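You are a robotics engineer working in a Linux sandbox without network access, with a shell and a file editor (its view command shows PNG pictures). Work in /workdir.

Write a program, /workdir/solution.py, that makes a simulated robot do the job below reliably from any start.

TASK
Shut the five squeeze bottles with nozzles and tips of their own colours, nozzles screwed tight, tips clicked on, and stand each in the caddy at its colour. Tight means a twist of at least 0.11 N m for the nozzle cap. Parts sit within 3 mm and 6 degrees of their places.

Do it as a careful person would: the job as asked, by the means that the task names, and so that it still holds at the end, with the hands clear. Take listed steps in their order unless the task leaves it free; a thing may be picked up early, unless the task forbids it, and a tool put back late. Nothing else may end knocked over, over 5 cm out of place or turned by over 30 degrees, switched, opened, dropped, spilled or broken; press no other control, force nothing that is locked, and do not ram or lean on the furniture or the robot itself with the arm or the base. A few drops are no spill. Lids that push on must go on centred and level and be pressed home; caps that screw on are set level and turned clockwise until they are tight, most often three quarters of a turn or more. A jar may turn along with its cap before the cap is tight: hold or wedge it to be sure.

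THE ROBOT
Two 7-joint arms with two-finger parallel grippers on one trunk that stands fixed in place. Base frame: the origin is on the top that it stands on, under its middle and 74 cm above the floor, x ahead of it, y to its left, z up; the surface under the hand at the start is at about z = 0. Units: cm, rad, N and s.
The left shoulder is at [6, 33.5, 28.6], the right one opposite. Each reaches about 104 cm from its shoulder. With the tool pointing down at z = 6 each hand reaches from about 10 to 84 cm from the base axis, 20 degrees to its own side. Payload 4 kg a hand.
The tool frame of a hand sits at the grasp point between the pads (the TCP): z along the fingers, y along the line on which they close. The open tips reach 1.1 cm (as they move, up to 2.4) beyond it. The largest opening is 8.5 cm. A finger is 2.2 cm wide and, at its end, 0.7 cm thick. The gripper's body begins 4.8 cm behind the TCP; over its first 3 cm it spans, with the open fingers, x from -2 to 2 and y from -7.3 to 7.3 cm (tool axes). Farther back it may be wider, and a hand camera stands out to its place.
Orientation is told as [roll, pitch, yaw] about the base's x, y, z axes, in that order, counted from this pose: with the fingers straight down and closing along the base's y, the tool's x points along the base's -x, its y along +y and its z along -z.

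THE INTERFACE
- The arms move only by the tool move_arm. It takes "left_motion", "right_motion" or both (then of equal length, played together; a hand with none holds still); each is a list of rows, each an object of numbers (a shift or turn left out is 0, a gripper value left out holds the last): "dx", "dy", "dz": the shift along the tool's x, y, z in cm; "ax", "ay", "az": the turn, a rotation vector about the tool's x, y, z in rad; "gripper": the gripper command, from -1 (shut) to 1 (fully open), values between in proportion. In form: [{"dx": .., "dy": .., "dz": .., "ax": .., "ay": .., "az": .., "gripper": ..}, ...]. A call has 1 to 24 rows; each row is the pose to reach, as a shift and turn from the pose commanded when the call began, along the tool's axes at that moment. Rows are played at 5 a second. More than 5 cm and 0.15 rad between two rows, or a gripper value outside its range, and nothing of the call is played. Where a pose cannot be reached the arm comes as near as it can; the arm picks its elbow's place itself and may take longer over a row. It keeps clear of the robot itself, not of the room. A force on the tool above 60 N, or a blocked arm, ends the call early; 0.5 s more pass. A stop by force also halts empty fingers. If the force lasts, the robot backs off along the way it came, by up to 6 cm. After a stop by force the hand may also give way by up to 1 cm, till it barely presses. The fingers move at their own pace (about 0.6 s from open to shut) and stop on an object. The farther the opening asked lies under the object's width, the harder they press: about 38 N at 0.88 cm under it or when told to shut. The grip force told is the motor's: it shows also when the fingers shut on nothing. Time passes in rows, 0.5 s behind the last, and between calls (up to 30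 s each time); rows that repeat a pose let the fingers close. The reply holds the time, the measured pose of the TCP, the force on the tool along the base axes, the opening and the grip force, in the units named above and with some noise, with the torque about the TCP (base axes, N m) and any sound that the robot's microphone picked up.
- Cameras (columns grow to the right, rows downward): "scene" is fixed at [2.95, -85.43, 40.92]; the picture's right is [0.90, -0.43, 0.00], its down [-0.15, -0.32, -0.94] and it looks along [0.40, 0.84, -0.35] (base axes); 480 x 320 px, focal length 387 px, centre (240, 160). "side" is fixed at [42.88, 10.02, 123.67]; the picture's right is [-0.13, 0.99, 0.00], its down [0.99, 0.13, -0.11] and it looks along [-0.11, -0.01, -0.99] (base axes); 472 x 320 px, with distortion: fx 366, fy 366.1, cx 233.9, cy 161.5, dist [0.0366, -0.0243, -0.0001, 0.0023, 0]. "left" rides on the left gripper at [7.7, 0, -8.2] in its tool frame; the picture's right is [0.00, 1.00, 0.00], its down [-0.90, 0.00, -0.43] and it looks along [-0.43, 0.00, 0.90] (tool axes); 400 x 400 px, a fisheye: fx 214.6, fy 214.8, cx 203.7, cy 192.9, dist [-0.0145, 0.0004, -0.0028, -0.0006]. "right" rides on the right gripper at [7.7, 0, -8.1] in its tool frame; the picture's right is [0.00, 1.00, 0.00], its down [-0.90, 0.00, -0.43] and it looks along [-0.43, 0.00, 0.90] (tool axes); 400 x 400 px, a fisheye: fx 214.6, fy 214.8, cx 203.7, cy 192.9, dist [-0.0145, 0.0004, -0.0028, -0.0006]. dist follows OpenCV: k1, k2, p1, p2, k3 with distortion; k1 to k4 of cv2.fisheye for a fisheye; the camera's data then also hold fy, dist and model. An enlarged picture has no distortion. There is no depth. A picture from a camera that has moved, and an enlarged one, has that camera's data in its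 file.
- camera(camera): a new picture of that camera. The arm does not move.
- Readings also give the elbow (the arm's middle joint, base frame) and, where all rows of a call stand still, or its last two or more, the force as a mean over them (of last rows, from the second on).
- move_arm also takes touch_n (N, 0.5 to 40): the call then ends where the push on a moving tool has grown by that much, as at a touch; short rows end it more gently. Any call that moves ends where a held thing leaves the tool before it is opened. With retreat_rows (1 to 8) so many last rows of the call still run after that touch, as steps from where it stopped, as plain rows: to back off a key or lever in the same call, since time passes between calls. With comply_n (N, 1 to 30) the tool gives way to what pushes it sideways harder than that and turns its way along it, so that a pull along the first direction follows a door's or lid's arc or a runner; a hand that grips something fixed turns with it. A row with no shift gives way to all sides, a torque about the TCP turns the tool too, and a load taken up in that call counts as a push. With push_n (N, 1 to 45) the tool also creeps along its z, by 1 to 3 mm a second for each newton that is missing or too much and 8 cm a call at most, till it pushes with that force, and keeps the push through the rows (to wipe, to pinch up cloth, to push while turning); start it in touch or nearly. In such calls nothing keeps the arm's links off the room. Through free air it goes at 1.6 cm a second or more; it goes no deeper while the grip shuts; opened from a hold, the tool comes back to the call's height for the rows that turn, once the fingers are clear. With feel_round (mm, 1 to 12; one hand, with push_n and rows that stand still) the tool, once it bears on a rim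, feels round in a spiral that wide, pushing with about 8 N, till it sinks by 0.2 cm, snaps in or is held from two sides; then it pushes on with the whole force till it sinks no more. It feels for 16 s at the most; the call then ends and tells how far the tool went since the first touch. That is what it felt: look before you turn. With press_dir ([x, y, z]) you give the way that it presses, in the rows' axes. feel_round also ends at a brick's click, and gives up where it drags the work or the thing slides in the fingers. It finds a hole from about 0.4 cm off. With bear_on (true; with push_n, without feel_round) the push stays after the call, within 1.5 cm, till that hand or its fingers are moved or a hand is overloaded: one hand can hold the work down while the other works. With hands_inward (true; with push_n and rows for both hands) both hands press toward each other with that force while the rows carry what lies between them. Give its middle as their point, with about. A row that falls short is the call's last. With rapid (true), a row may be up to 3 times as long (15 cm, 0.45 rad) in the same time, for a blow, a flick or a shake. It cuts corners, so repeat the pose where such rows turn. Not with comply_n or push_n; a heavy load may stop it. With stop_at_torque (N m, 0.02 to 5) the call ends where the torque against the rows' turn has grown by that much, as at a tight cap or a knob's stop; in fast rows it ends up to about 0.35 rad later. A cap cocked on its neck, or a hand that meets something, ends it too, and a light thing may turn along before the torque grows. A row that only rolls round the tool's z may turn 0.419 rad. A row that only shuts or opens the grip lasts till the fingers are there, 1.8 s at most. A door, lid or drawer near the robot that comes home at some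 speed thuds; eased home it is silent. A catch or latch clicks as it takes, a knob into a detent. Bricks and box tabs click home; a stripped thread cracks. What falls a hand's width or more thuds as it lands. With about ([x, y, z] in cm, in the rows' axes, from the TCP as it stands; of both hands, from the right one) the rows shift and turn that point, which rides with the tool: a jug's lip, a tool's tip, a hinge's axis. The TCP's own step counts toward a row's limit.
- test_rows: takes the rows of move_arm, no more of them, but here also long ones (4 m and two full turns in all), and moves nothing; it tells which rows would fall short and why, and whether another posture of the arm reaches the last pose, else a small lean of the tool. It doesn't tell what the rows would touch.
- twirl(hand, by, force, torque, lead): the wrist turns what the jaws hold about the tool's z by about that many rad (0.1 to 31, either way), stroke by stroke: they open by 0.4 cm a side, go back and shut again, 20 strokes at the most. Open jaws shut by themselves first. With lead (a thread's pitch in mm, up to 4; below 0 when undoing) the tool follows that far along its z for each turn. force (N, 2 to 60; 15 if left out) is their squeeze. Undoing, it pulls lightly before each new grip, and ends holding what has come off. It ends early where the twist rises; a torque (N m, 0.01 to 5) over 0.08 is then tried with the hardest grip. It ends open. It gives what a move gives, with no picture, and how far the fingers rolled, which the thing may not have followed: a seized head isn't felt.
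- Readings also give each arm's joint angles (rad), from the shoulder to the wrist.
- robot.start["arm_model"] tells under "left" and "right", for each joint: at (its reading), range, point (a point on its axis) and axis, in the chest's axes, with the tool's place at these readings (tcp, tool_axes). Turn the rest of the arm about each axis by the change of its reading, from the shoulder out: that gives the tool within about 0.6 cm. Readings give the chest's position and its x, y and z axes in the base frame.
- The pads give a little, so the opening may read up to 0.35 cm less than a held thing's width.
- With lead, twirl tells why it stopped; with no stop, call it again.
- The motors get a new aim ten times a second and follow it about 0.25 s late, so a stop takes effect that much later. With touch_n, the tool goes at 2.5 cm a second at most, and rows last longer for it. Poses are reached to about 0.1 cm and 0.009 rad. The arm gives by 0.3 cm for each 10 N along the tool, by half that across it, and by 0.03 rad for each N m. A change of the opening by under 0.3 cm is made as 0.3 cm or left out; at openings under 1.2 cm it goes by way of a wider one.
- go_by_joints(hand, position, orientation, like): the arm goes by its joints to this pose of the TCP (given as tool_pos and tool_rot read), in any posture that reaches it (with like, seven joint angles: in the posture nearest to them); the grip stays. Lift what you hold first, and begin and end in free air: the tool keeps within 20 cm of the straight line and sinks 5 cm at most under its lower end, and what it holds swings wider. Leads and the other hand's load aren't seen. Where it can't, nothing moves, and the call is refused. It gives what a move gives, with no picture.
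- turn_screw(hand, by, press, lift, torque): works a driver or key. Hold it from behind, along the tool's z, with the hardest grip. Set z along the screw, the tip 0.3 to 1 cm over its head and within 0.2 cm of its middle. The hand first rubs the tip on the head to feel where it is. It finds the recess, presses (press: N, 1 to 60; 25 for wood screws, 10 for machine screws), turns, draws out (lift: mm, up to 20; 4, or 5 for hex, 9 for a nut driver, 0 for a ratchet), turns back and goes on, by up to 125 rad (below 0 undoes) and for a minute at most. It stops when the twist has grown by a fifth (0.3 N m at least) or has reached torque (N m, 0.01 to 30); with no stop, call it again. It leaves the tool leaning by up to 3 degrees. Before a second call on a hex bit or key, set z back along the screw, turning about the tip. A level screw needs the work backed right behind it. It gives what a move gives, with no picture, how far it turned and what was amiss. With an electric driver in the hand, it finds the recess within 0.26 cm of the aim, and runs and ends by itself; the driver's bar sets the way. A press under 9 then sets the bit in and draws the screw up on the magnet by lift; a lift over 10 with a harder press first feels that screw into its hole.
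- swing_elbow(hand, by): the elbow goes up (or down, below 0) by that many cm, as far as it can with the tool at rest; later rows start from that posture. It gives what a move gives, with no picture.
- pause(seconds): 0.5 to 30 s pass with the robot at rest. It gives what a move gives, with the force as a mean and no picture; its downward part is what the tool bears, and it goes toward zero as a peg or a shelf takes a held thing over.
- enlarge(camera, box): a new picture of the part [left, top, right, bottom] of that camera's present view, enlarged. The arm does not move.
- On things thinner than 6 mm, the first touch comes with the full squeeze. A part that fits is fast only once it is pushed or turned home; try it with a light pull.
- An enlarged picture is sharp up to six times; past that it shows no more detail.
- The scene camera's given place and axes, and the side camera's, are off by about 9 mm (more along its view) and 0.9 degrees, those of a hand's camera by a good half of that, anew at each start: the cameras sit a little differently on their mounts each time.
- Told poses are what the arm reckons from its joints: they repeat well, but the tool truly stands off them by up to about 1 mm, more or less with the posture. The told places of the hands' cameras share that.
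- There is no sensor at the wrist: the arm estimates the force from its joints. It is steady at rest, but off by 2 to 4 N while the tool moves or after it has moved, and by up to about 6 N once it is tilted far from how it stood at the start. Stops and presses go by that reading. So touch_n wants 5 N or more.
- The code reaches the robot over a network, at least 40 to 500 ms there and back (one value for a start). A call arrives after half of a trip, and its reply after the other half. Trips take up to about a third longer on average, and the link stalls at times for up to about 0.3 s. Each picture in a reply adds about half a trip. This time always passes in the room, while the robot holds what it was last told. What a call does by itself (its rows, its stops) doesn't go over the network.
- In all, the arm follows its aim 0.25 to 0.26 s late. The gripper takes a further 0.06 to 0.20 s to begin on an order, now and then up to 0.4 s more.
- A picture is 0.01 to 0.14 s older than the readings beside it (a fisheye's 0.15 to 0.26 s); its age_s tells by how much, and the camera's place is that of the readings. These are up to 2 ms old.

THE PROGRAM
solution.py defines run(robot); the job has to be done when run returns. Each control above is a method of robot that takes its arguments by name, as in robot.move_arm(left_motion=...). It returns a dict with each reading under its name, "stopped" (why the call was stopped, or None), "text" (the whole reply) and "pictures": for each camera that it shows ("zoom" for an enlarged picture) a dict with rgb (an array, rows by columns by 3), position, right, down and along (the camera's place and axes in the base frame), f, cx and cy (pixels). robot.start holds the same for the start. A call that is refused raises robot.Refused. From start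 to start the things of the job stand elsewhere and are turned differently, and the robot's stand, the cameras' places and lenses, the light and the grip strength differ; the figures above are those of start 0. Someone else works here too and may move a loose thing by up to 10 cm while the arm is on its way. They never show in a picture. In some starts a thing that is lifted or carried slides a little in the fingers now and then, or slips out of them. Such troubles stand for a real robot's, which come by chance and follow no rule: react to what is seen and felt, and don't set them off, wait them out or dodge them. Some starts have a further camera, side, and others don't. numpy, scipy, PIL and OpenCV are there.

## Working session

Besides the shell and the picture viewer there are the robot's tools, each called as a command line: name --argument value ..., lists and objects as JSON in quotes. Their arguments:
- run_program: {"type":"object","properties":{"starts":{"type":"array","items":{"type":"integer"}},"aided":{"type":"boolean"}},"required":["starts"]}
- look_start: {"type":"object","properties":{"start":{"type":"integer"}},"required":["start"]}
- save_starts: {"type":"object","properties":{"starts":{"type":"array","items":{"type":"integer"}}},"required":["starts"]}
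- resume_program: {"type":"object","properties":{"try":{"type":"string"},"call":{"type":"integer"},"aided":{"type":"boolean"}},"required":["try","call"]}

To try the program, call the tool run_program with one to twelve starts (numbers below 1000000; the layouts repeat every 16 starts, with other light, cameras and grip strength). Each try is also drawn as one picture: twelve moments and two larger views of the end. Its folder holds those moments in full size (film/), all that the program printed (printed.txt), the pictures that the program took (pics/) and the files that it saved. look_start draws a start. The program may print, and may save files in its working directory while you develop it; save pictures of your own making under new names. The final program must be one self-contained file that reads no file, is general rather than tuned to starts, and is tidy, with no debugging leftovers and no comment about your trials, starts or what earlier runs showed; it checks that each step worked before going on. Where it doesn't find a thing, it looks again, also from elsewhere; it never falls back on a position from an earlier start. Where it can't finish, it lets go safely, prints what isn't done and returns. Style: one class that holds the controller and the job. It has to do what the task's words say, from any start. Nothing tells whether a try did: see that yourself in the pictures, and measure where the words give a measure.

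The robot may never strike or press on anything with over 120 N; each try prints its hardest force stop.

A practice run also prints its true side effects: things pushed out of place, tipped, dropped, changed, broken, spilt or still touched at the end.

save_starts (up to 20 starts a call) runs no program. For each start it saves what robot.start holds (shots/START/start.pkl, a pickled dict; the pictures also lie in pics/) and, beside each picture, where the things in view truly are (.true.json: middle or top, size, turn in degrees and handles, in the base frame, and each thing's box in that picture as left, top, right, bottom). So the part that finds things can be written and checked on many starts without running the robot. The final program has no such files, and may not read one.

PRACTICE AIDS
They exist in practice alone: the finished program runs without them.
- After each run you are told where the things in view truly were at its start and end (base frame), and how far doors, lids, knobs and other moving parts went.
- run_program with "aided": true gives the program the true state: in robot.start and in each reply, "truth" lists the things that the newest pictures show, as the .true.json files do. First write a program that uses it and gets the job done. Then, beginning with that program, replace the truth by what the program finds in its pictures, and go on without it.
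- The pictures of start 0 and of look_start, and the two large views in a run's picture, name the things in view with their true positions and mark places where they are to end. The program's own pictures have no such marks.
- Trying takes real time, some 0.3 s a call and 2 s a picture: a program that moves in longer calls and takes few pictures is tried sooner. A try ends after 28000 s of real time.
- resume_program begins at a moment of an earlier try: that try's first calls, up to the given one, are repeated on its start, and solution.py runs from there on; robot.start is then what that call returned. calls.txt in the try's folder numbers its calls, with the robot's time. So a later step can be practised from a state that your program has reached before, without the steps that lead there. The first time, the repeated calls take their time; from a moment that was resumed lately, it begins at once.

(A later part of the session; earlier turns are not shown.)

```bash
cd /workdir && ls && wc -l src/*.py && cat src/00_head.py src/10_geom.py
```

```text
__pycache__
d1.txt
d2.txt
dev.py
dry.py
e1.py
e2.py
e3.py
e4.py
g1.py
k1.py
last.sh
legs.pkl
lg.sh
m_corner.py
m_look.py
m_one.py
m_stuck.py
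mk.sh
o1
o2
o53.txt
pairs.pkl
pics
probe2.py
probe_base.py
pv.py
px.py
px0.pkl
px1.pkl
raw.py
ref
rooms.py
runs
shots
solution.py
src
src_029
src_033
src_037
src_038
start0
stuck.pkl
sub.py
sv.py
t1.py
t10.py
t11.py
t12.py
t13.py
t14.py
t15.py
t16.py
t17.py
t18.py
t19.py
t2.py
t20.py
t21.py
t22.py
t23.py
t24.py
t25.py
t26.py
t27.py
t28.py
t29.py
t3.py
t30.py
t31.py
t32.py
t33.py
t34.py
t35.py
t36.py
t37.py
t38.py
t39.py
t4.py
t40.py
t41.py
t42.py
t43.py
t44.py
t45.py
t46.py
t47.py
t48.py
t49.py
t5.py
t50.py
t51.pkl
t51.py
t52.py
t53.py
t54.py
t55.py
t56.py
t57.py
t58.py
t59.py
t6.py
t60.py
t61.py
t62.py
t7.py
t8.py
t9.py
util.py
v
views
zs.py
   186 src/00_head.py
   176 src/10_geom.py
   371 src/20_arm.py
   422 src/30_see.py
   204 src/35_stock.py
   261 src/40_hand.py
   444 src/50_job.py
   116 src/90_debug.py
  2180 total
"""Shuts five squeeze bottles with their nozzles and tips and stands them in the caddy.

Lengths are in cm and poses are 4 x 4 matrices in the base frame.  A bottle, a nozzle
and a tip are solids of revolution, told by the middle of their lower end (``base``)
and the direction to their upper end (``axis``).
"""
import contextlib
import functools
import itertools
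import warnings
from collections import deque
from types import SimpleNamespace as Record

import cv2
import numpy as np
from scipy.ndimage import map_coordinates
from scipy.optimize import least_squares
from scipy.spatial import cKDTree
from scipy.spatial.transform import Rotation

HANDS = ('left', 'right')
SIDE = {'left': 1, 'right': -1}
OTHER = {'left': 'right', 'right': 'left'}
UP = np.array([0., 0., 1.])
FINGERS_DOWN = np.diag([-1., 1., -1.])
CIRCLE = np.array([(np.cos(a), np.sin(a), 0.) for a in np.arange(72) * np.pi / 36])

# The arms
UPPER_ARM, FOREARM, WRIST_TO_TCP = 42.08, 31.44, 30.95
JOINT_SIGNS = {'left': np.array([-1, 1, 1, 1, 1, 1, 1]), 'right': np.array([1, 1, -1, 1, -1, 1, -1])}
SWINGS, BRANCHES = np.tile(np.linspace(-1.35, 1.35, 13), 2), np.repeat([1, -1], 13)
LINK_RADIUS, LINK_MARGIN, PAD_MARGIN, BODY_MARGIN = 4.8, 5.6, .15, .7
FULL_OPENING = 8.5
LENS = np.array([7.7, 0., -8.2])
LENS_SLANT = np.radians(25.5)

# Paint colours: lowest hue, highest hue and least saturation; then the same where the picture is burnt out
COLOURS = {'pink': ((-38, 2, .36), (-55, 0, .22)), 'yellow': ((47, 80, .45), (50, 80, .34)),
           'orange': ((7, 26.5, .45), (7, 30, .40)), 'teal': ((160, 200, .36), (160, 200, .22)),
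           'purple': ((248, 318, .29), (255, 300, .25))}

# Convex pieces of each kind of thing, as circles (height, radius) about its axis
SHAPES = {'bottle': [[(0, 1.9), (.15, 2.05), (8.3, 2.05), (9.25, 1.15)], [(9.2, 1.15), (9.47, 1.15)]],
          'nozzle': [[(0, 1.36), (.08, 1.4), (1.5, 1.4), (1.62, 1.27)], [(1.6, .68), (2.72, .53)],
                     [(2.7, .29), (3.8, .29), (4, .17)]],
          'tip': [[(0, .58), (.07, .65), (1.68, .65), (1.83, .58), (1.9, .44)]]}
NECK = [(9.4, .95), (11, .95)]
LENGTH = {'bottle': 11., 'nozzle': 4., 'tip': 1.9}
RADIUS = {'bottle': 2.05, 'nozzle': 1.4, 'tip': .65}
PICTURE_AREA = {'bottle': (9, 70), 'nozzle': (3.3, 13), 'tip': (.9, 4.6)}
TIP_SEAM = 1.22

# What can sit on a bottle, with its height over the bottle's foot
LOOSE_NOZZLE, TIGHT_NOZZLE = ('nozzle', 10.25), ('nozzle', 9.65)
LOOSE_TIP, CLICKED_TIP = ('tip', 12.55), ('tip', 12.45)

# The furniture
CADDY_SIZE = np.array([29.2, 8., 4.2])
CADDY_FLOOR, HOLE_RADIUS, HOLE_PITCH, LABEL_TO_HOLE, HOLE_TO_MIDDLE = 1., 2.17, 5.5, 3.72, 1.1
LEAFLET_SIZE = (42., 19.3, 27.)
SILL_DEPTH, SILL_HEIGHT = 6., 14.5
BOARD_SIZE = np.array([24., 26.])
BOARD_HEIGHT, PEG_HEIGHT, PEG_PITCH = .9, 1.1, 5.05

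# The left hand holds a bottle this high over its foot, and that foot at this place, for the right hand to work on
HOLD_HEIGHT = 4.8
WORK_FOOT = np.array([31., -10., 20.])

# Screwing a nozzle on: cm a turn, rad a stroke, and the torque in N m that ends a stroke
THREAD_PITCH, STROKE, TIGHTENING_TORQUE = .3, 4.7, .3

# What the left camera looks at in a survey (x, y), from which azimuth and how slanted; the right one mirrors it
SURVEY = [(54, 12, 180, 28), (59, 36, -175, 30), (40, 58, -150, 6), (14, 52, -85, -14),
          (22, 54, -115, 14), (18, 18, -50, 14), (28, 18, 170, 14)]

# The height map of the table top
CELL, MAP_CORNER, MAP_SHAPE = .2, np.array([-30., -105.]), (600, 1050)


def unit(v):
    return v / np.linalg.norm(v, axis=-1, keepdims=True)


def heading(azimuth):
    return np.array([np.cos(azimuth), np.sin(azimuth), 0.])


def azimuth_of(v):
    return np.arctan2(v[1], v[0])


def turn(rotvec):
    return Rotation.from_rotvec(rotvec).as_matrix()


def turns(axis, angles):
    """Rotation matrices about a coordinate axis, for an array of angles."""
    i, j = (axis + 1) % 3, (axis + 2) % 3
    out = np.zeros(np.shape(angles) + (3, 3))
    out[..., axis, axis] = 1
    out[..., i, i] = out[..., j, j] = np.cos(angles)
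    out[..., j, i] = np.sin(angles)
    out[..., i, j] = -np.sin(angles)
    return out


def pose_of(position, axes=np.eye(3)):
    pose = np.eye(4)
    pose[:3, :3], pose[:3, 3] = axes, position
    return pose


def camera_pose(picture):
    return pose_of(picture['position'], np.column_stack([picture['right'], picture['down'], picture['along']]))


def shifted(pose, by):
    return pose_of(pose[:3, 3] + by, pose[:3, :3])


def backed(pose, by):
    return shifted(pose, -by * pose[:3, 2])


def carried(poses, points):
    """Points given in the frame of one pose or of many, in the base frame."""
    return points @ np.swapaxes(poses[..., :3, :3], -1, -2) + poses[..., None, :3, 3]


def tool_axes(azimuth, tilt=0.):
    """Fingers down with the camera toward the azimuth; a tilt leans the hand to that side."""
    out = heading(azimuth)
    x, z = np.cos(tilt) * out - np.sin(tilt) * UP, -np.sin(tilt) * out - np.cos(tilt) * UP
    return np.column_stack([x, np.cross(z, x), z])


HOLD_POSE = backed(pose_of(WORK_FOOT + HOLD_HEIGHT * UP, tool_axes(np.radians(-115), -np.pi / 2)), .5)


def viewpoint(target, azimuth, slant, distance):
    """The tool pose whose camera looks at the target from that azimuth, slanted from above."""
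    axes = tool_axes(azimuth, slant - LENS_SLANT)
    lens = target + distance * (np.sin(slant) * heading(azimuth) + np.cos(slant) * UP)
    return pose_of(lens - axes @ LENS, axes)


def between(corners):
    """Joint angles in small steps along straight legs."""
    return np.concatenate([np.linspace(a, b, 3 + int(np.abs(b - a).max() / .15 + np.abs(b - a)[:6].max() / .1))
                           for a, b in zip(corners, corners[1:])])


def finger_reach(opening):
    """How far the fingers reach past the TCP."""
    return np.interp(opening, [1.3, 2.8, 4.2, 6, 8.5], [2.4, 2.35, 2.2, 1.88, 1.1])


@functools.lru_cache(256)
def hand_points(opening):
    """Points in the tool frame on the two pads, and on the rest of the hand."""
    def sheet(xs, corners, spacing):
        line = np.concatenate([np.linspace(a, b, 2 + int(np.linalg.norm(np.subtract(b, a)) / spacing))
                               for a, b in zip(corners, corners[1:])])
        return np.array([(x, side * y, z) for x in xs for y, z in line for side in (-1, 1)])

    def block(xs, y, z_low, z_high):
        return sheet(xs, [(0, z_low), (y, z_low), (y, z_high), (0, z_high)], 1.5)

    half, end = opening / 2, finger_reach(opening)
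    pads = np.r_[sheet(np.linspace(-1.1, 1.1, 5), [(half, end), (half + .65, end)], .4),
                 sheet((-1.1, 0, 1.1), [(half, end - 3.7), (half, end), (half + .65, end), (half + .65, end - .6),
                                        (half + 1.4, end - .7), (half + 1.4, end - 3.7)], .6)]
    rings = [(radius * np.cos(a), radius * np.sin(a), z) for a in np.arange(16) * np.pi / 8
             for radius, z in ((3.75, -9.5), (3.75, -11), (4.6, -13))]
    body = np.concatenate([
        sheet((-1.9, 0, 1.9), [(half + 1.4, end - 3.7), (half + 3.4, end - 5), (6.3 + .13 * opening, -7.2), (3.75, -10)], 1.3),
        sheet((-2, 0, 2), [(half, end - 4.5), (min(half, 1.5), -4.8), (0, -4.8)], 1.3), rings,
        block((6.7, 8.3, 10), 1.5, -12, -8.2), block((5, 6.6, 8.2), 4.6, -17, -13.6), block((-5.3, -3.8), 2.5, -12.6, -8.2)])
    return pads, body


def in_hand(points, opening):
    """Whether points in the tool frame lie within the fingers or the gripper's body."""
    x, y, z = np.abs(points[..., 0]), np.abs(points[..., 1]) - opening / 2, points[..., 2] - finger_reach(opening)
    return (((x < 1.2) & (y > 0) & (y < 1.5) & (z < .1) & (z > -4))
            | ((x < 2) & (y < 3.4) & (z < -3.7) & (z > -16) & ((y > 0) | (points[..., 2] < -4.8))))


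def paint_mask(view, colour):
    masks = vars(view).setdefault('masks', {})
    if not masks:
        smooth = cv2.GaussianBlur(view.rgb.astype(np.float32) / 255, (0, 0), .7)
        hue, saturation, value = cv2.split(cv2.cvtColor(smooth, cv2.COLOR_RGB2HSV))
        for name, limits in COLOURS.items():
            plain, burnt = [((hue - low) % 360 < high - low) & (saturation > least) for low, high, least in limits]
            masks[name] = cv2.morphologyEx(np.uint8(np.where(value > .97, burnt, plain) & (value > .1)),
                                           cv2.MORPH_OPEN, np.ones((3, 3), np.uint8))
    return masks[colour]


def softened(errors):
    """Residuals for a least-squares fit in which outliers weigh little."""
    return np.sign(errors) * np.sqrt(np.log1p(errors ** 2))


def passing(point, origins, rays):
    """How near the rays pass the point."""
    return np.linalg.norm(np.cross(point - origins, rays), axis=-1)


def meet(origin_a, ray_a, origin_b, ray_b):
    """Where two rays come nearest, and by how much they miss each other."""
    normal = np.cross(ray_a, ray_b)
    size = np.maximum(np.linalg.norm(normal, axis=-1, keepdims=True), 1e-6)
    gap = origin_b - origin_a
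    far = np.sum(np.cross(gap, ray_b) * normal, -1, keepdims=True) / size ** 2
    miss = np.sum(gap * normal, -1, keepdims=True) / size
    return origin_a + far * ray_a + miss * normal / size / 2, miss[..., 0]


def ray_distance(origins, rays, base, axis, pieces):
    """By how much each ray passes the outline of a solid of revolution; below zero inside it."""
    cosine = rays @ axis
    sine = np.sqrt(np.maximum(1 - cosine ** 2, 1e-9))
    offset = origins - base
    offset = offset - np.sum(offset * rays, -1, keepdims=True) * rays
    along = offset @ axis / sine
    across = np.sqrt(np.maximum(np.sum(offset ** 2, -1) - along ** 2, 0))
    angle = np.radians(np.r_[-90, -87:-80:4, -76:-10:7, -8, -4, 0, 4, 8, 13:80:7, 83, 87, 90])
    rise, run = np.sin(angle), np.cos(angle)
    place = across[:, None] * run + along[:, None] * rise
    stretch = np.sqrt(run ** 2 + cosine[:, None] ** 2 * rise ** 2)
    climb = sine[:, None] * rise
    return np.min([(place - np.max([h * climb + r * stretch for h, r in piece], 0)).max(1) for piece in pieces], 0)


def frame_about(axis):
    """Axes whose z is the given direction and whose y is level."""
    y = unit(np.cross(UP, axis)) if abs(axis[2]) < .9999 else np.array([0., 1., 0.])
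    x = unit(np.cross(y, axis))
    return np.column_stack([x, np.cross(axis, x), axis])


def thing_of(kind, colour, base, axis, mounted=()):
    """A bottle, nozzle or tip; mounted lists the (kind, height) of what sits on a bottle."""
    return Record(kind=kind, colour=colour, base=np.array(base, float), axis=np.array(axis, float), mounted=list(mounted))


def moved(thing, pose):
    return thing_of(thing.kind, thing.colour, carried(pose, thing.base[None])[0], pose[:3, :3] @ thing.axis, thing.mounted)


def middle(thing):
    return thing.base + thing.axis * {'bottle': 4.6, 'nozzle': 1.25, 'tip': .95}[thing.kind]


def pointed(thing, axis):
    """The thing turned about its middle."""
    return thing_of(thing.kind, thing.colour, middle(thing) - axis * np.linalg.norm(middle(thing) - thing.base), axis, thing.mounted)


def levelled(thing):
    """The thing standing straight or lying flat, if it nearly does."""
    if abs(thing.axis[2]) > .97:
        return pointed(thing, UP * np.sign(thing.axis[2]))
    if abs(thing.axis[2]) < {'bottle': .1, 'nozzle': .15, 'tip': .3}[thing.kind]:
        return pointed(thing, heading(azimuth_of(thing.axis)))
    return thing


def look_alikes(thing):
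    """The ways of lying that are easily taken for each other: end for end, or a nozzle tipped onto its spout."""
    if stands(thing) or thing.kind == 'tip':
        return [thing]
    flat = heading(azimuth_of(thing.axis))
    if thing.kind == 'nozzle':
        return [pointed(thing, axis) for axis in (flat, unit(flat - .49 * UP), -flat)]
    return [thing, pointed(thing, -thing.axis)]


def between_pads(held, play=0.):
    """A thing in the tool frame as the shut pads settle it: flat against them, and in their middle but for their play."""
    flat = pointed(held, unit(held.axis * ([1, 0, 1] if abs(held.axis[1]) < .8 else [0, 1, 0])))
    aside = middle(held)[1]
    return moved(flat, pose_of([0, np.clip(aside, -play, play) - aside, 0]))


def taken_apart(bottle):
    """The bottle without its topmost part, and that part."""
    *rest, (kind, height) = bottle.mounted
    return [thing_of('bottle', bottle.colour, bottle.base, bottle.axis, rest),
            thing_of(kind, bottle.colour, bottle.base + height * bottle.axis, bottle.axis)]


def stands(thing):
    return abs(thing.axis[2]) > .8


def key_of(thing):
    return thing.kind, thing.colour


def painted_pieces(thing):
    return [[(h + height, r) for h, r in piece] for kind, height in [(thing.kind, 0)] + thing.mounted for piece in SHAPES[kind]]


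def surface(thing, spacing):
    """Points that cover the thing's skin."""
    rings = []
    for piece in painted_pieces(thing) + [NECK] * (thing.kind == 'bottle'):
        corners = np.array([(piece[0][0], 0), *piece, (piece[-1][0], 0)])
        for a, b in zip(corners, corners[1:]):
            for height, radius in np.linspace(a, b, 1 + int(np.linalg.norm(b - a) / spacing), endpoint=False):
                angles = np.linspace(0, 2 * np.pi, 4 + int(6.3 * radius / spacing), endpoint=False)
                rings.append(np.c_[radius * np.cos(angles), radius * np.sin(angles), np.full(len(angles), height)])
    return carried(pose_of(thing.base, frame_about(thing.axis)), np.concatenate(rings))


def lowest(thing):
    """The height of the thing's lowest point."""
    return thing.base[2] + min(h * thing.axis[2] - r * np.hypot(*thing.axis[:2]) for piece in painted_pieces(thing) for h, r in piece)


def off_axis(point, thing):
    """Where a point lies along the thing's axis, and its offset from that axis."""
    along = (point - thing.base) @ thing.axis
    return along, point - thing.base - along * thing.axis


def anyhow(hand, held):
    """Accepts any grasp."""
    return True


def angle_between(a, b):
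    return np.arccos(np.clip(a @ b, -1, 1))


def turn_between(a, b):
    """The least turn that takes one direction into another."""
    return turn(unit(np.cross(a, b) + 1e-12) * angle_between(a, b))


def cells(points):
    index = np.clip(np.rint((points[..., :2] - MAP_CORNER) / CELL).astype(int), 0, np.array(MAP_SHAPE) - 1)
    return index[..., 0], index[..., 1]


def map_points():
    return MAP_CORNER + CELL * np.stack(np.indices(MAP_SHAPE), -1)


def swollen(heights, margin):
    """A height map grown by a margin, to all sides and upward."""
    sizes = {tuple(1 + 2 * np.ceil(margin / CELL * heading(a)[:2] - .3).astype(int)) for a in (.26, .79, 1.31)}
    return margin + np.max([cv2.dilate(heights, np.ones(size, np.uint8)) for size in sizes], 0)


def pillar(centre, radius, height):
    return np.float32(np.where(np.linalg.norm(map_points() - centre[:2], axis=-1) < radius, height, -10))
```

```bash
cd /workdir && cat src/20_arm.py
```

```text
class Setback(Exception):
    """A step did not work; place tells where the table needs another look, if anywhere."""

    def __init__(self, message, place=None):
        super().__init__(message)
        self.place = place


class NoWay(Setback):
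    """An arm finds no way to a pose."""


class OutOfReach(Setback):
    """A thing cannot be found or grasped as things stand."""


class BottleJob:
    """The controller of the two arms and the job that they do."""

    def __init__(self, robot):
        self.robot = robot
        self.reading = robot.start
        chest = np.array(robot.start['chest position'])
        arms = robot.start['arm_model']
        self.shoulder = {h: chest + [*arms[h]['point'][0][:2], arms[h]['point'][1][2]] for h in HANDS}
        self.stand = np.max([pillar(chest, 6.6, 60)] + [pillar(self.shoulder[h], 4.6, 34) for h in HANDS], 0)
        self.joint_range = {h: np.array(arms[h]['range']) for h in HANDS}
        self.fisheye = {h: robot.start['pictures'][h] for h in HANDS}
        self.lens_mount = {h: np.linalg.inv(self.tool(h)) @ camera_pose(self.fisheye[h]) for h in HANDS}
        self.lens_error = {h: np.eye(4) for h in HANDS}
        self.held = dict.fromkeys(HANDS)        # each hand's load, in its tool frame
        self.grip_width = {}
        self.at_work = False                    # whether the left hand holds its bottle ready for the right one
        self.things = {}                        # what lies on the table, by kind and colour
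        self.lost = set()
        self.misses = []                        # places where a closer look found nothing
        self.caddy = self.furniture = self.heights = self.swollen = None
        self.blocked = deque(maxlen=3)          # places where putting a thing down has lately failed
        self.failures = {h: deque(maxlen=12) for h in HANDS}    # poses that a hand has lately fallen short of, or missed with
        self.surveys = 0
        self.random = np.random.default_rng(0)
        self.snapped = self.giving_up = False

    # ------------------------------------------------------------------ readings and plain moves

    def call(self, control, **arguments):
        try:
            reply = getattr(self.robot, control)(**arguments)
        except self.robot.Refused as refusal:
            raise NoWay(f'{control} was refused: {refusal}') from None
        if 'left_tool_pos' in reply:
            self.reading = reply
        self.snapped |= any(sound in str(reply.get('heard')) for sound in ('snap', 'click'))
        for hand in HANDS:
            if self.held[hand] and self.opening(hand) < self.grip_width[hand] - .7:
                thing = self.let_go(hand)
                self.lost.add(key_of(thing))
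                raise Setback(f'the {thing.colour} {thing.kind} slipped out of the {hand} hand')
        return reply

    def tool(self, hand):
        axes = Rotation.from_euler('xyz', self.reading[f'{hand}_tool_rot']).as_matrix() @ FINGERS_DOWN
        return pose_of(self.reading[f'{hand}_tool_pos'], axes)

    def joints(self, hand):
        return np.array(self.reading[f'{hand}_joint angles'])

    def opening(self, hand):
        return self.reading[f'{hand}_gripper_width']

    def error_to(self, hand, pose):
        """The shift and the turn from the tool to a pose, in the tool's axes."""
        delta = np.linalg.inv(self.tool(hand)) @ pose
        return delta[:3, 3], Rotation.from_matrix(delta[:3, :3]).as_rotvec()

    def move(self, hand, pose, step=3., **options):
        """Moves in a straight line and tells why the move was stopped, if it was."""
        shift, twist = self.error_to(hand, pose)
        count = int(min(24, 1 + max(np.linalg.norm(shift) / step, np.linalg.norm(twist) / 0.12)))
        rows = [dict(zip(('dx', 'dy', 'dz', 'ax', 'ay', 'az'), (np.r_[shift, twist] * k / count).tolist()))
                for k in range(1, count + 1)]
        return self.call('move_arm', **{f'{hand}_motion': rows}, **options)['stopped']

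    def go(self, hand, pose, tolerance=None):
        """Moves through free air; with a tolerance, corrects until the reading is that near."""
        for _ in range(4):
            stopped = self.move(hand, pose)
            if stopped:
                raise Setback(f'the {hand} hand was stopped: {stopped}', self.tool(hand)[:3, 3])
            shift, twist = map(np.linalg.norm, self.error_to(hand, pose))
            if shift < (tolerance or 0.5) and twist < 0.03:
                return
        if shift > 0.5 or twist > 0.05:
            self.failures[hand].append(pose)
            raise NoWay(f'the {hand} hand falls short')

    def lift(self, hand, pose):
        """Rises to the pose and tells so; where the robot's own body is in the way, backs out along the fingers instead."""
        try:
            self.go(hand, pose)
        except NoWay:
            if self.hand_room(backed(self.tool(hand), 9), self.opening(hand)) > 0:
                self.go(hand, backed(self.tool(hand), 9))
            return False
        return True

    def feel(self, hand, pose, step=.3):
        """Moves gently until the pose or a touch, and tells how far from the pose it ends."""
        self.move(hand, pose, step, touch_n=8)
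        return np.linalg.norm(self.error_to(hand, pose)[0])

    def grip(self, hand, width):
        command = float(np.clip(2 * width / FULL_OPENING - 1, -1, 1))
        self.call('move_arm', **{f'{hand}_motion': [{'gripper': command}] * 2})
        return self.opening(hand)

    def free_hands(self):
        return [hand for hand in HANDS if not self.held[hand]]

    def load(self, hand):
        """What the hand holds, in the base frame."""
        return moved(self.held[hand], self.tool(hand))

    def take_hold(self, hand, thing):
        self.held[hand] = moved(thing, np.linalg.inv(self.tool(hand)))
        self.grip_width[hand] = self.opening(hand)

    def let_go(self, hand):
        """Counts the hand's load among the things on the table again."""
        thing = self.things[key_of(self.held[hand])] = self.load(hand)
        self.held[hand] = None
        self.at_work &= hand != 'left'
        return thing

    # ------------------------------------------------------------------ kinematics and ways

    def inverse(self, hand, poses):
        """Joint angles (poses, postures, 7) for all elbow swings and both shoulder branches."""
        axes = poses[:, None, :3, :3]
        line = poses[:, None, :3, 3] - WRIST_TO_TCP * axes[..., 2] - self.shoulder[hand]
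        length = np.linalg.norm(line, axis=-1, keepdims=True)
        along = line / length
        cosine = np.clip((UPPER_ARM ** 2 + length ** 2 - FOREARM ** 2) / (2 * UPPER_ARM * length), -1, 1)
        lean = UP + [0, .3 * SIDE[hand], 0]
        high = unit(lean - (along @ lean)[..., None] * along)
        out = np.cos(SWINGS)[:, None] * high + np.sin(SWINGS)[:, None] * np.cross(along, high)
        sine = np.sqrt(1 - cosine ** 2)
        upper, across = cosine * along + sine * out, sine * along - cosine * out
        bend = np.arccos(np.clip(np.sum(unit(line - UPPER_ARM * upper) * upper, -1), -1, 1))
        frame = np.stack([across, np.cross(upper, across), upper], -1)
        wrist = np.swapaxes(frame @ turns(1, bend), -1, -2) @ axes @ np.diag([-1., -1., 1.])

        def zyz(m, sign):
            return [np.arctan2(sign * m[..., 1, 2], sign * m[..., 0, 2]),
                    sign * np.arccos(np.clip(m[..., 2, 2], -1, 1)),
                    np.arctan2(sign * m[..., 2, 1], -sign * m[..., 2, 0])]

        return np.stack(zyz(frame, BRANCHES) + [bend] + zyz(wrist, 1), -1) * JOINT_SIGNS[hand]

    def forward(self, hand, joints):
        """The tool's pose, and points along the middle of the arm's links, for joint angles (..., 7)."""
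        a = np.moveaxis(joints * JOINT_SIGNS[hand], -1, 0)
        upper = turns(2, a[0]) @ turns(1, a[1]) @ turns(2, a[2])
        fore = upper @ turns(1, a[3])
        axes = fore @ turns(2, a[4]) @ turns(1, a[5]) @ turns(2, a[6]) @ np.diag([-1., -1., 1.])
        elbow = self.shoulder[hand] + UPPER_ARM * upper[..., 2]
        wrist = elbow + FOREARM * fore[..., 2]
        pose = np.zeros(joints.shape[:-1] + (4, 4))
        pose[..., :3, :3], pose[..., :3, 3], pose[..., 3, 3] = axes, wrist + WRIST_TO_TCP * axes[..., 2], 1
        links = [start[..., None, :] + np.array(steps)[:, None] * frame[..., None, :, 2] for start, frame, steps in (
            (elbow, upper, range(-20, 0, 5)), (elbow, fore, range(0, 31, 5)), (wrist, axes, range(0, 17, 4)))]
        return pose, np.concatenate(links, -2)

    def headroom(self, points, margin, stand_margin=None):
        """How far sets of points (..., n, 3) stay above everything, past a margin to all sides; the robot's stand has its own."""
        margins = margin, margin + .4 if stand_margin is None else stand_margin
        if margins not in self.swollen:
            self.swollen[margins] = np.maximum(swollen(self.heights, margins[0]), swollen(self.stand, margins[1]))
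        return (points[..., 2] - self.swollen[margins][cells(points)]).min(-1)

    def hand_room(self, poses, opening):
        """The headroom of the hand at these poses."""
        pads, body = hand_points(opening)
        return np.minimum(self.headroom(carried(poses, pads), PAD_MARGIN), self.headroom(carried(poses, body), BODY_MARGIN))

    def postures(self, hand, poses):
        """Joint angles at the first pose from which straight moves reach the others; best first, with costs."""
        joints = self.inverse(hand, np.array(poses))
        low, high = self.joint_range[hand].T
        margin = np.minimum(joints - low, high - joints).min((0, 2))
        smooth = np.abs(np.diff(joints, axis=0)).max((0, 2), initial=0) < 1.5
        free = (self.headroom(self.forward(hand, joints)[1], LINK_MARGIN) > 0).all(0)
        straightest = joints[..., [3, 5]].min((0, 2))
        wrist = backed(poses[0], WRIST_TO_TCP)[:3, 3]
        round_mast = max(0, min(18 - wrist[0], 18 - SIDE[hand] * wrist[1]))
        failed = sum((np.abs(np.array(poses) - pose) < [.35, .35, .35, 2.5]).all((1, 2)).any() for pose in self.failures[hand])
        cost = (.8 * SWINGS ** 2 + .25 * np.abs(joints[0] - self.joints(hand)).max(-1) + .2 * round_mast + 2 * failed
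                + 4 * np.maximum(0, .35 - margin) + 3 * np.maximum(0, .6 - straightest))
        usable = (margin > .08) & smooth & free & (straightest > .25) & (round_mast < 13)
        order = [k for k in np.argsort(cost) if usable[k]]
        return joints[0, order], cost[order]

    def outside(self, hand, joints):
        """Points on the hand and on what it holds, and along the links, at these joint angles."""
        pose, links = self.forward(hand, joints)
        points = list(hand_points(self.opening(hand))) + ([surface(self.held[hand], 1.)] if self.held[hand] else [])
        return carried(pose, np.concatenate(points)), links

    def arm_gap(self, hand, path, other=None):
        """The least distance, up to 9, between this arm along a path of joint angles and the other arm."""
        radii = (0, LINK_RADIUS)
        others = zip(self.outside(OTHER[hand], self.joints(OTHER[hand]) if other is None else other), radii)
        return min(9, *(cKDTree(theirs).query(mine.reshape(-1, 3), distance_upper_bound=9 + a + b)[0].min() - a - b
                        for (theirs, a), (mine, b) in itertools.product(others, zip(self.outside(hand, path), radii))))

    def raised(self, hand, joints, gap):
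        """Joint angles step by step straight up from these, as far as the arm goes and keeps the gap to the other one."""
        low, high = self.joint_range[hand].T
        pose, found = self.forward(hand, joints)[0], [joints]
        for options in self.inverse(hand, np.array([shifted(pose, UP * rise) for rise in range(5, 31, 5)])):
            nearest = options[np.argmin(np.abs(options - found[-1]).sum(1))]
            if (np.abs(nearest - found[-1]).max() > .8 or np.minimum(nearest - low, high - nearest).min() < .03
                    or self.arm_gap(hand, nearest) < gap):
                break
            found.append(nearest)
        return found

    def way(self, hand, goal, gap):
        """Corners in joint space that lead to the goal, clear of the room and by the gap of the other arm.

        The first corner lies straight over the tool, and the last one over the goal.  Gives None if no way is found.
        """
        held, (low, high) = self.held[hand], self.joint_range[hand].T
        loose = held and held.mounted and held.mounted[-1] in (LOOSE_NOZZLE, LOOSE_TIP) and stands(self.load(hand))

        def clear(a, b, margin):
            path = between([a, b])
            points, links = self.outside(hand, path)
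            return (self.headroom(points, margin, .1).min() > 0 and self.headroom(links, LINK_RADIUS + margin, 2 + margin).min() > 0
                    and not (loose and (self.forward(hand, path)[0][:, 2, :3] @ held.axis).min() < .8)
                    and (gap == -np.inf or self.arm_gap(hand, path) > gap))

        for margin in (3., 1.2):
            ahead, behind = ([[joints] for joints in self.raised(hand, end, gap) if clear(joints, joints, margin)]
                             for end in (self.joints(hand), goal))
            for i, k in sorted(np.ndindex(len(ahead), len(behind)), key=lambda pair: sum(pair) + .1 * max(pair)):
                if clear(ahead[i][0], behind[k][0], margin):
                    return ahead[i] + behind[k]
            for scatter in np.linspace(.2, 1, 300 if ahead and behind else 0):
                first, last = (tree[self.random.integers(len(tree))] for tree in (ahead, behind))
                via = first[-1] + self.random.random() * (last[0] - first[-1]) + self.random.normal(0, scatter, 7)
                via = np.clip(via, np.maximum(low + .1, [-4, -4, -4, .4, -4, .3, -4]), high - .1)
                reached, leads_on = clear(first[-1], via, margin), clear(via, last[0], margin)
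                if reached and leads_on:
                    return first + [via] + last
                if reached:
                    ahead.append(first + [via])
                if leads_on:
                    behind.append([via] + last)
        return None

    def go_by_joints(self, hand, joints, splits=4):
        """Goes along a straight leg in joint space; in halves where it is long or refused."""
        start, pose = self.joints(hand), self.forward(hand, joints)[0]
        with warnings.catch_warnings():
            warnings.simplefilter('ignore')
            angles = Rotation.from_matrix(pose[:3, :3] @ FINGERS_DOWN).as_euler('xyz')
        if np.abs(joints - start)[:6].max() < 1.3 or splits < 3:
            try:
                stopped = self.call('go_by_joints', hand=hand, position=pose[:3, 3].tolist(),
                                    orientation=angles.tolist(), like=joints.tolist())['stopped']
            except NoWay:
                if not splits:
                    raise
            else:
                if stopped:
                    raise Setback(f'the {hand} arm was stopped: {stopped}', self.tool(hand)[:3, 3])
                return
        for corner in ((start + joints) / 2, joints):
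            self.go_by_joints(hand, corner, splits - 1)

    def follow_way(self, hand, goal):
        """Takes the arm to just over the goal, past the other arm; tells whether that worked."""
        start_gap, goal_gap = (self.arm_gap(hand, joints) for joints in (self.joints(hand), goal))
        way = goal_gap > 1 and self.way(hand, goal, min(3, start_gap - .3, goal_gap - .3))
        if not way:
            return False
        try:
            if np.abs(way[0] - self.joints(hand)).max() > .01 and not self.lift(hand, self.forward(hand, way[0])[0]):
                return False
            for corner in way[1:]:
                self.go_by_joints(hand, corner)
        except NoWay:
            return False
        return True

    def travel(self, hand, poses, together=False):
        """Takes the arm to the first pose, in a posture that also reaches the others.

        The other arm makes way where it has to, unless both are to work together.
        """
        options = self.inverse(hand, np.array(poses))
        for goal in self.postures(hand, poses)[0][:4]:
            shift, twist = self.error_to(hand, poses[0])
            near = np.hypot(*shift[:2]) < 2.5 and np.linalg.norm(twist) < .3 and np.abs(goal - self.joints(hand)).max() < .8
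            if not together:
                work = options[:, np.argmin(np.abs(options[0] - goal).sum(1))]
                way = [] if near else self.way(hand, goal, -np.inf)
                if way is None:
                    continue
                path = np.r_[between([self.joints(hand), *way, goal]), work]
                if self.arm_gap(hand, path) < 5 and not self.make_way(OTHER[hand], path) and self.arm_gap(hand, work) < 3:
                    continue
            if near or self.follow_way(hand, goal):
                return self.go(hand, poses[0])
        self.failures[hand].append(poses[0])
        raise NoWay(f'the {hand} arm finds no way')

    def make_way(self, hand, path=None):
        """Parks the arm on its own side, clear of a path that the other arm is to take; tells whether that worked.

        The hand turns only about the vertical.
        """
        tool, options = self.tool(hand), []
        for x, y, z, spin in itertools.product((22, 34, 44), (32, 48, 64), (32, 44), np.arange(8) * np.pi / 4):
            place = pose_of([x, y * SIDE[hand], z], turn(spin * UP) @ tool[:3, :3])
            joints, costs = self.postures(hand, [place])
            if len(joints) and self.hand_room(place, FULL_OPENING) > 8:
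                options.append((costs[0] + np.linalg.norm(place[:3, 3] - tool[:3, 3]) / 40, joints[0], place))
        options.sort(key=lambda option: option[0])
        clear = (option for gap in (7, 4) for option in options if path is None or self.arm_gap(OTHER[hand], path, option[1]) > gap)
        for _, joints, place in itertools.islice(clear, 4):
            if self.follow_way(hand, joints):
                self.go(hand, place)
                return True
        return False

    # ------------------------------------------------------------------ pictures

    def enlarge(self, hand, box):
        shot = self.call('enlarge', camera=hand, box=[int(round(v)) for v in box])['pictures']['zoom']
        return Record(hand=hand, rgb=shot['rgb'], f=shot['f'], centre=np.array([shot['cx'], shot['cy']]),
                      told=camera_pose(shot), hands=[(self.tool(h), self.opening(h)) for h in HANDS])

    def wide_view(self, hand):
        """Four enlarged quarters of the middle of the camera's view, joined into one picture."""
        self.call('pause', seconds=.5)
        cx, cy = self.fisheye[hand]['cx'], self.fisheye[hand]['cy']
        size, f = 840, 500.
        joined = np.zeros((size, size, 3), np.uint8)
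        for sx, sy in itertools.product((-1, 1), (-1, 1)):
            tile = self.enlarge(hand, [*np.minimum([cx - sx, cy - sy], [cx + sx * 134, cy + sy * 134]),
                                       *np.maximum([cx - sx, cy - sy], [cx + sx * 134, cy + sy * 134])])
            scale = f / tile.f
            warp = np.c_[scale * np.eye(2), size / 2 - scale * tile.centre]
            part = np.s_[(sy > 0) * size // 2:(1 + (sy > 0)) * size // 2, (sx > 0) * size // 2:(1 + (sx > 0)) * size // 2]
            joined[part] = cv2.warpAffine(tile.rgb, warp, (size, size))[part]
        return Record(hand=hand, rgb=joined, f=f, centre=np.full(2, size / 2), told=tile.told)

    def close_view(self, hand, point, radius):
        """An enlarged picture of the ball of that radius round the point."""
        self.call('pause', seconds=.5)
        x, y, z = self.tool(hand)[:3, :3].T @ (point - self.tool(hand)[:3, 3]) - LENS
        seen = np.array([y, -x * np.cos(LENS_SLANT) - z * np.sin(LENS_SLANT), z * np.cos(LENS_SLANT) - x * np.sin(LENS_SLANT)])
        camera = self.fisheye[hand]
        off = np.hypot(*seen[:2]) + 1e-9
        middle = [camera['cx'], camera['cy']] + camera['f'] * np.arctan2(off, seen[2]) * seen[:2] / off
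        half = np.clip(camera['f'] * radius / np.linalg.norm(seen), 30, 120)
        middle = np.clip(middle, half, np.array(camera['rgb'].shape[1::-1]) - half)
        return self.enlarge(hand, [*(middle - half), *(middle + half)])
```

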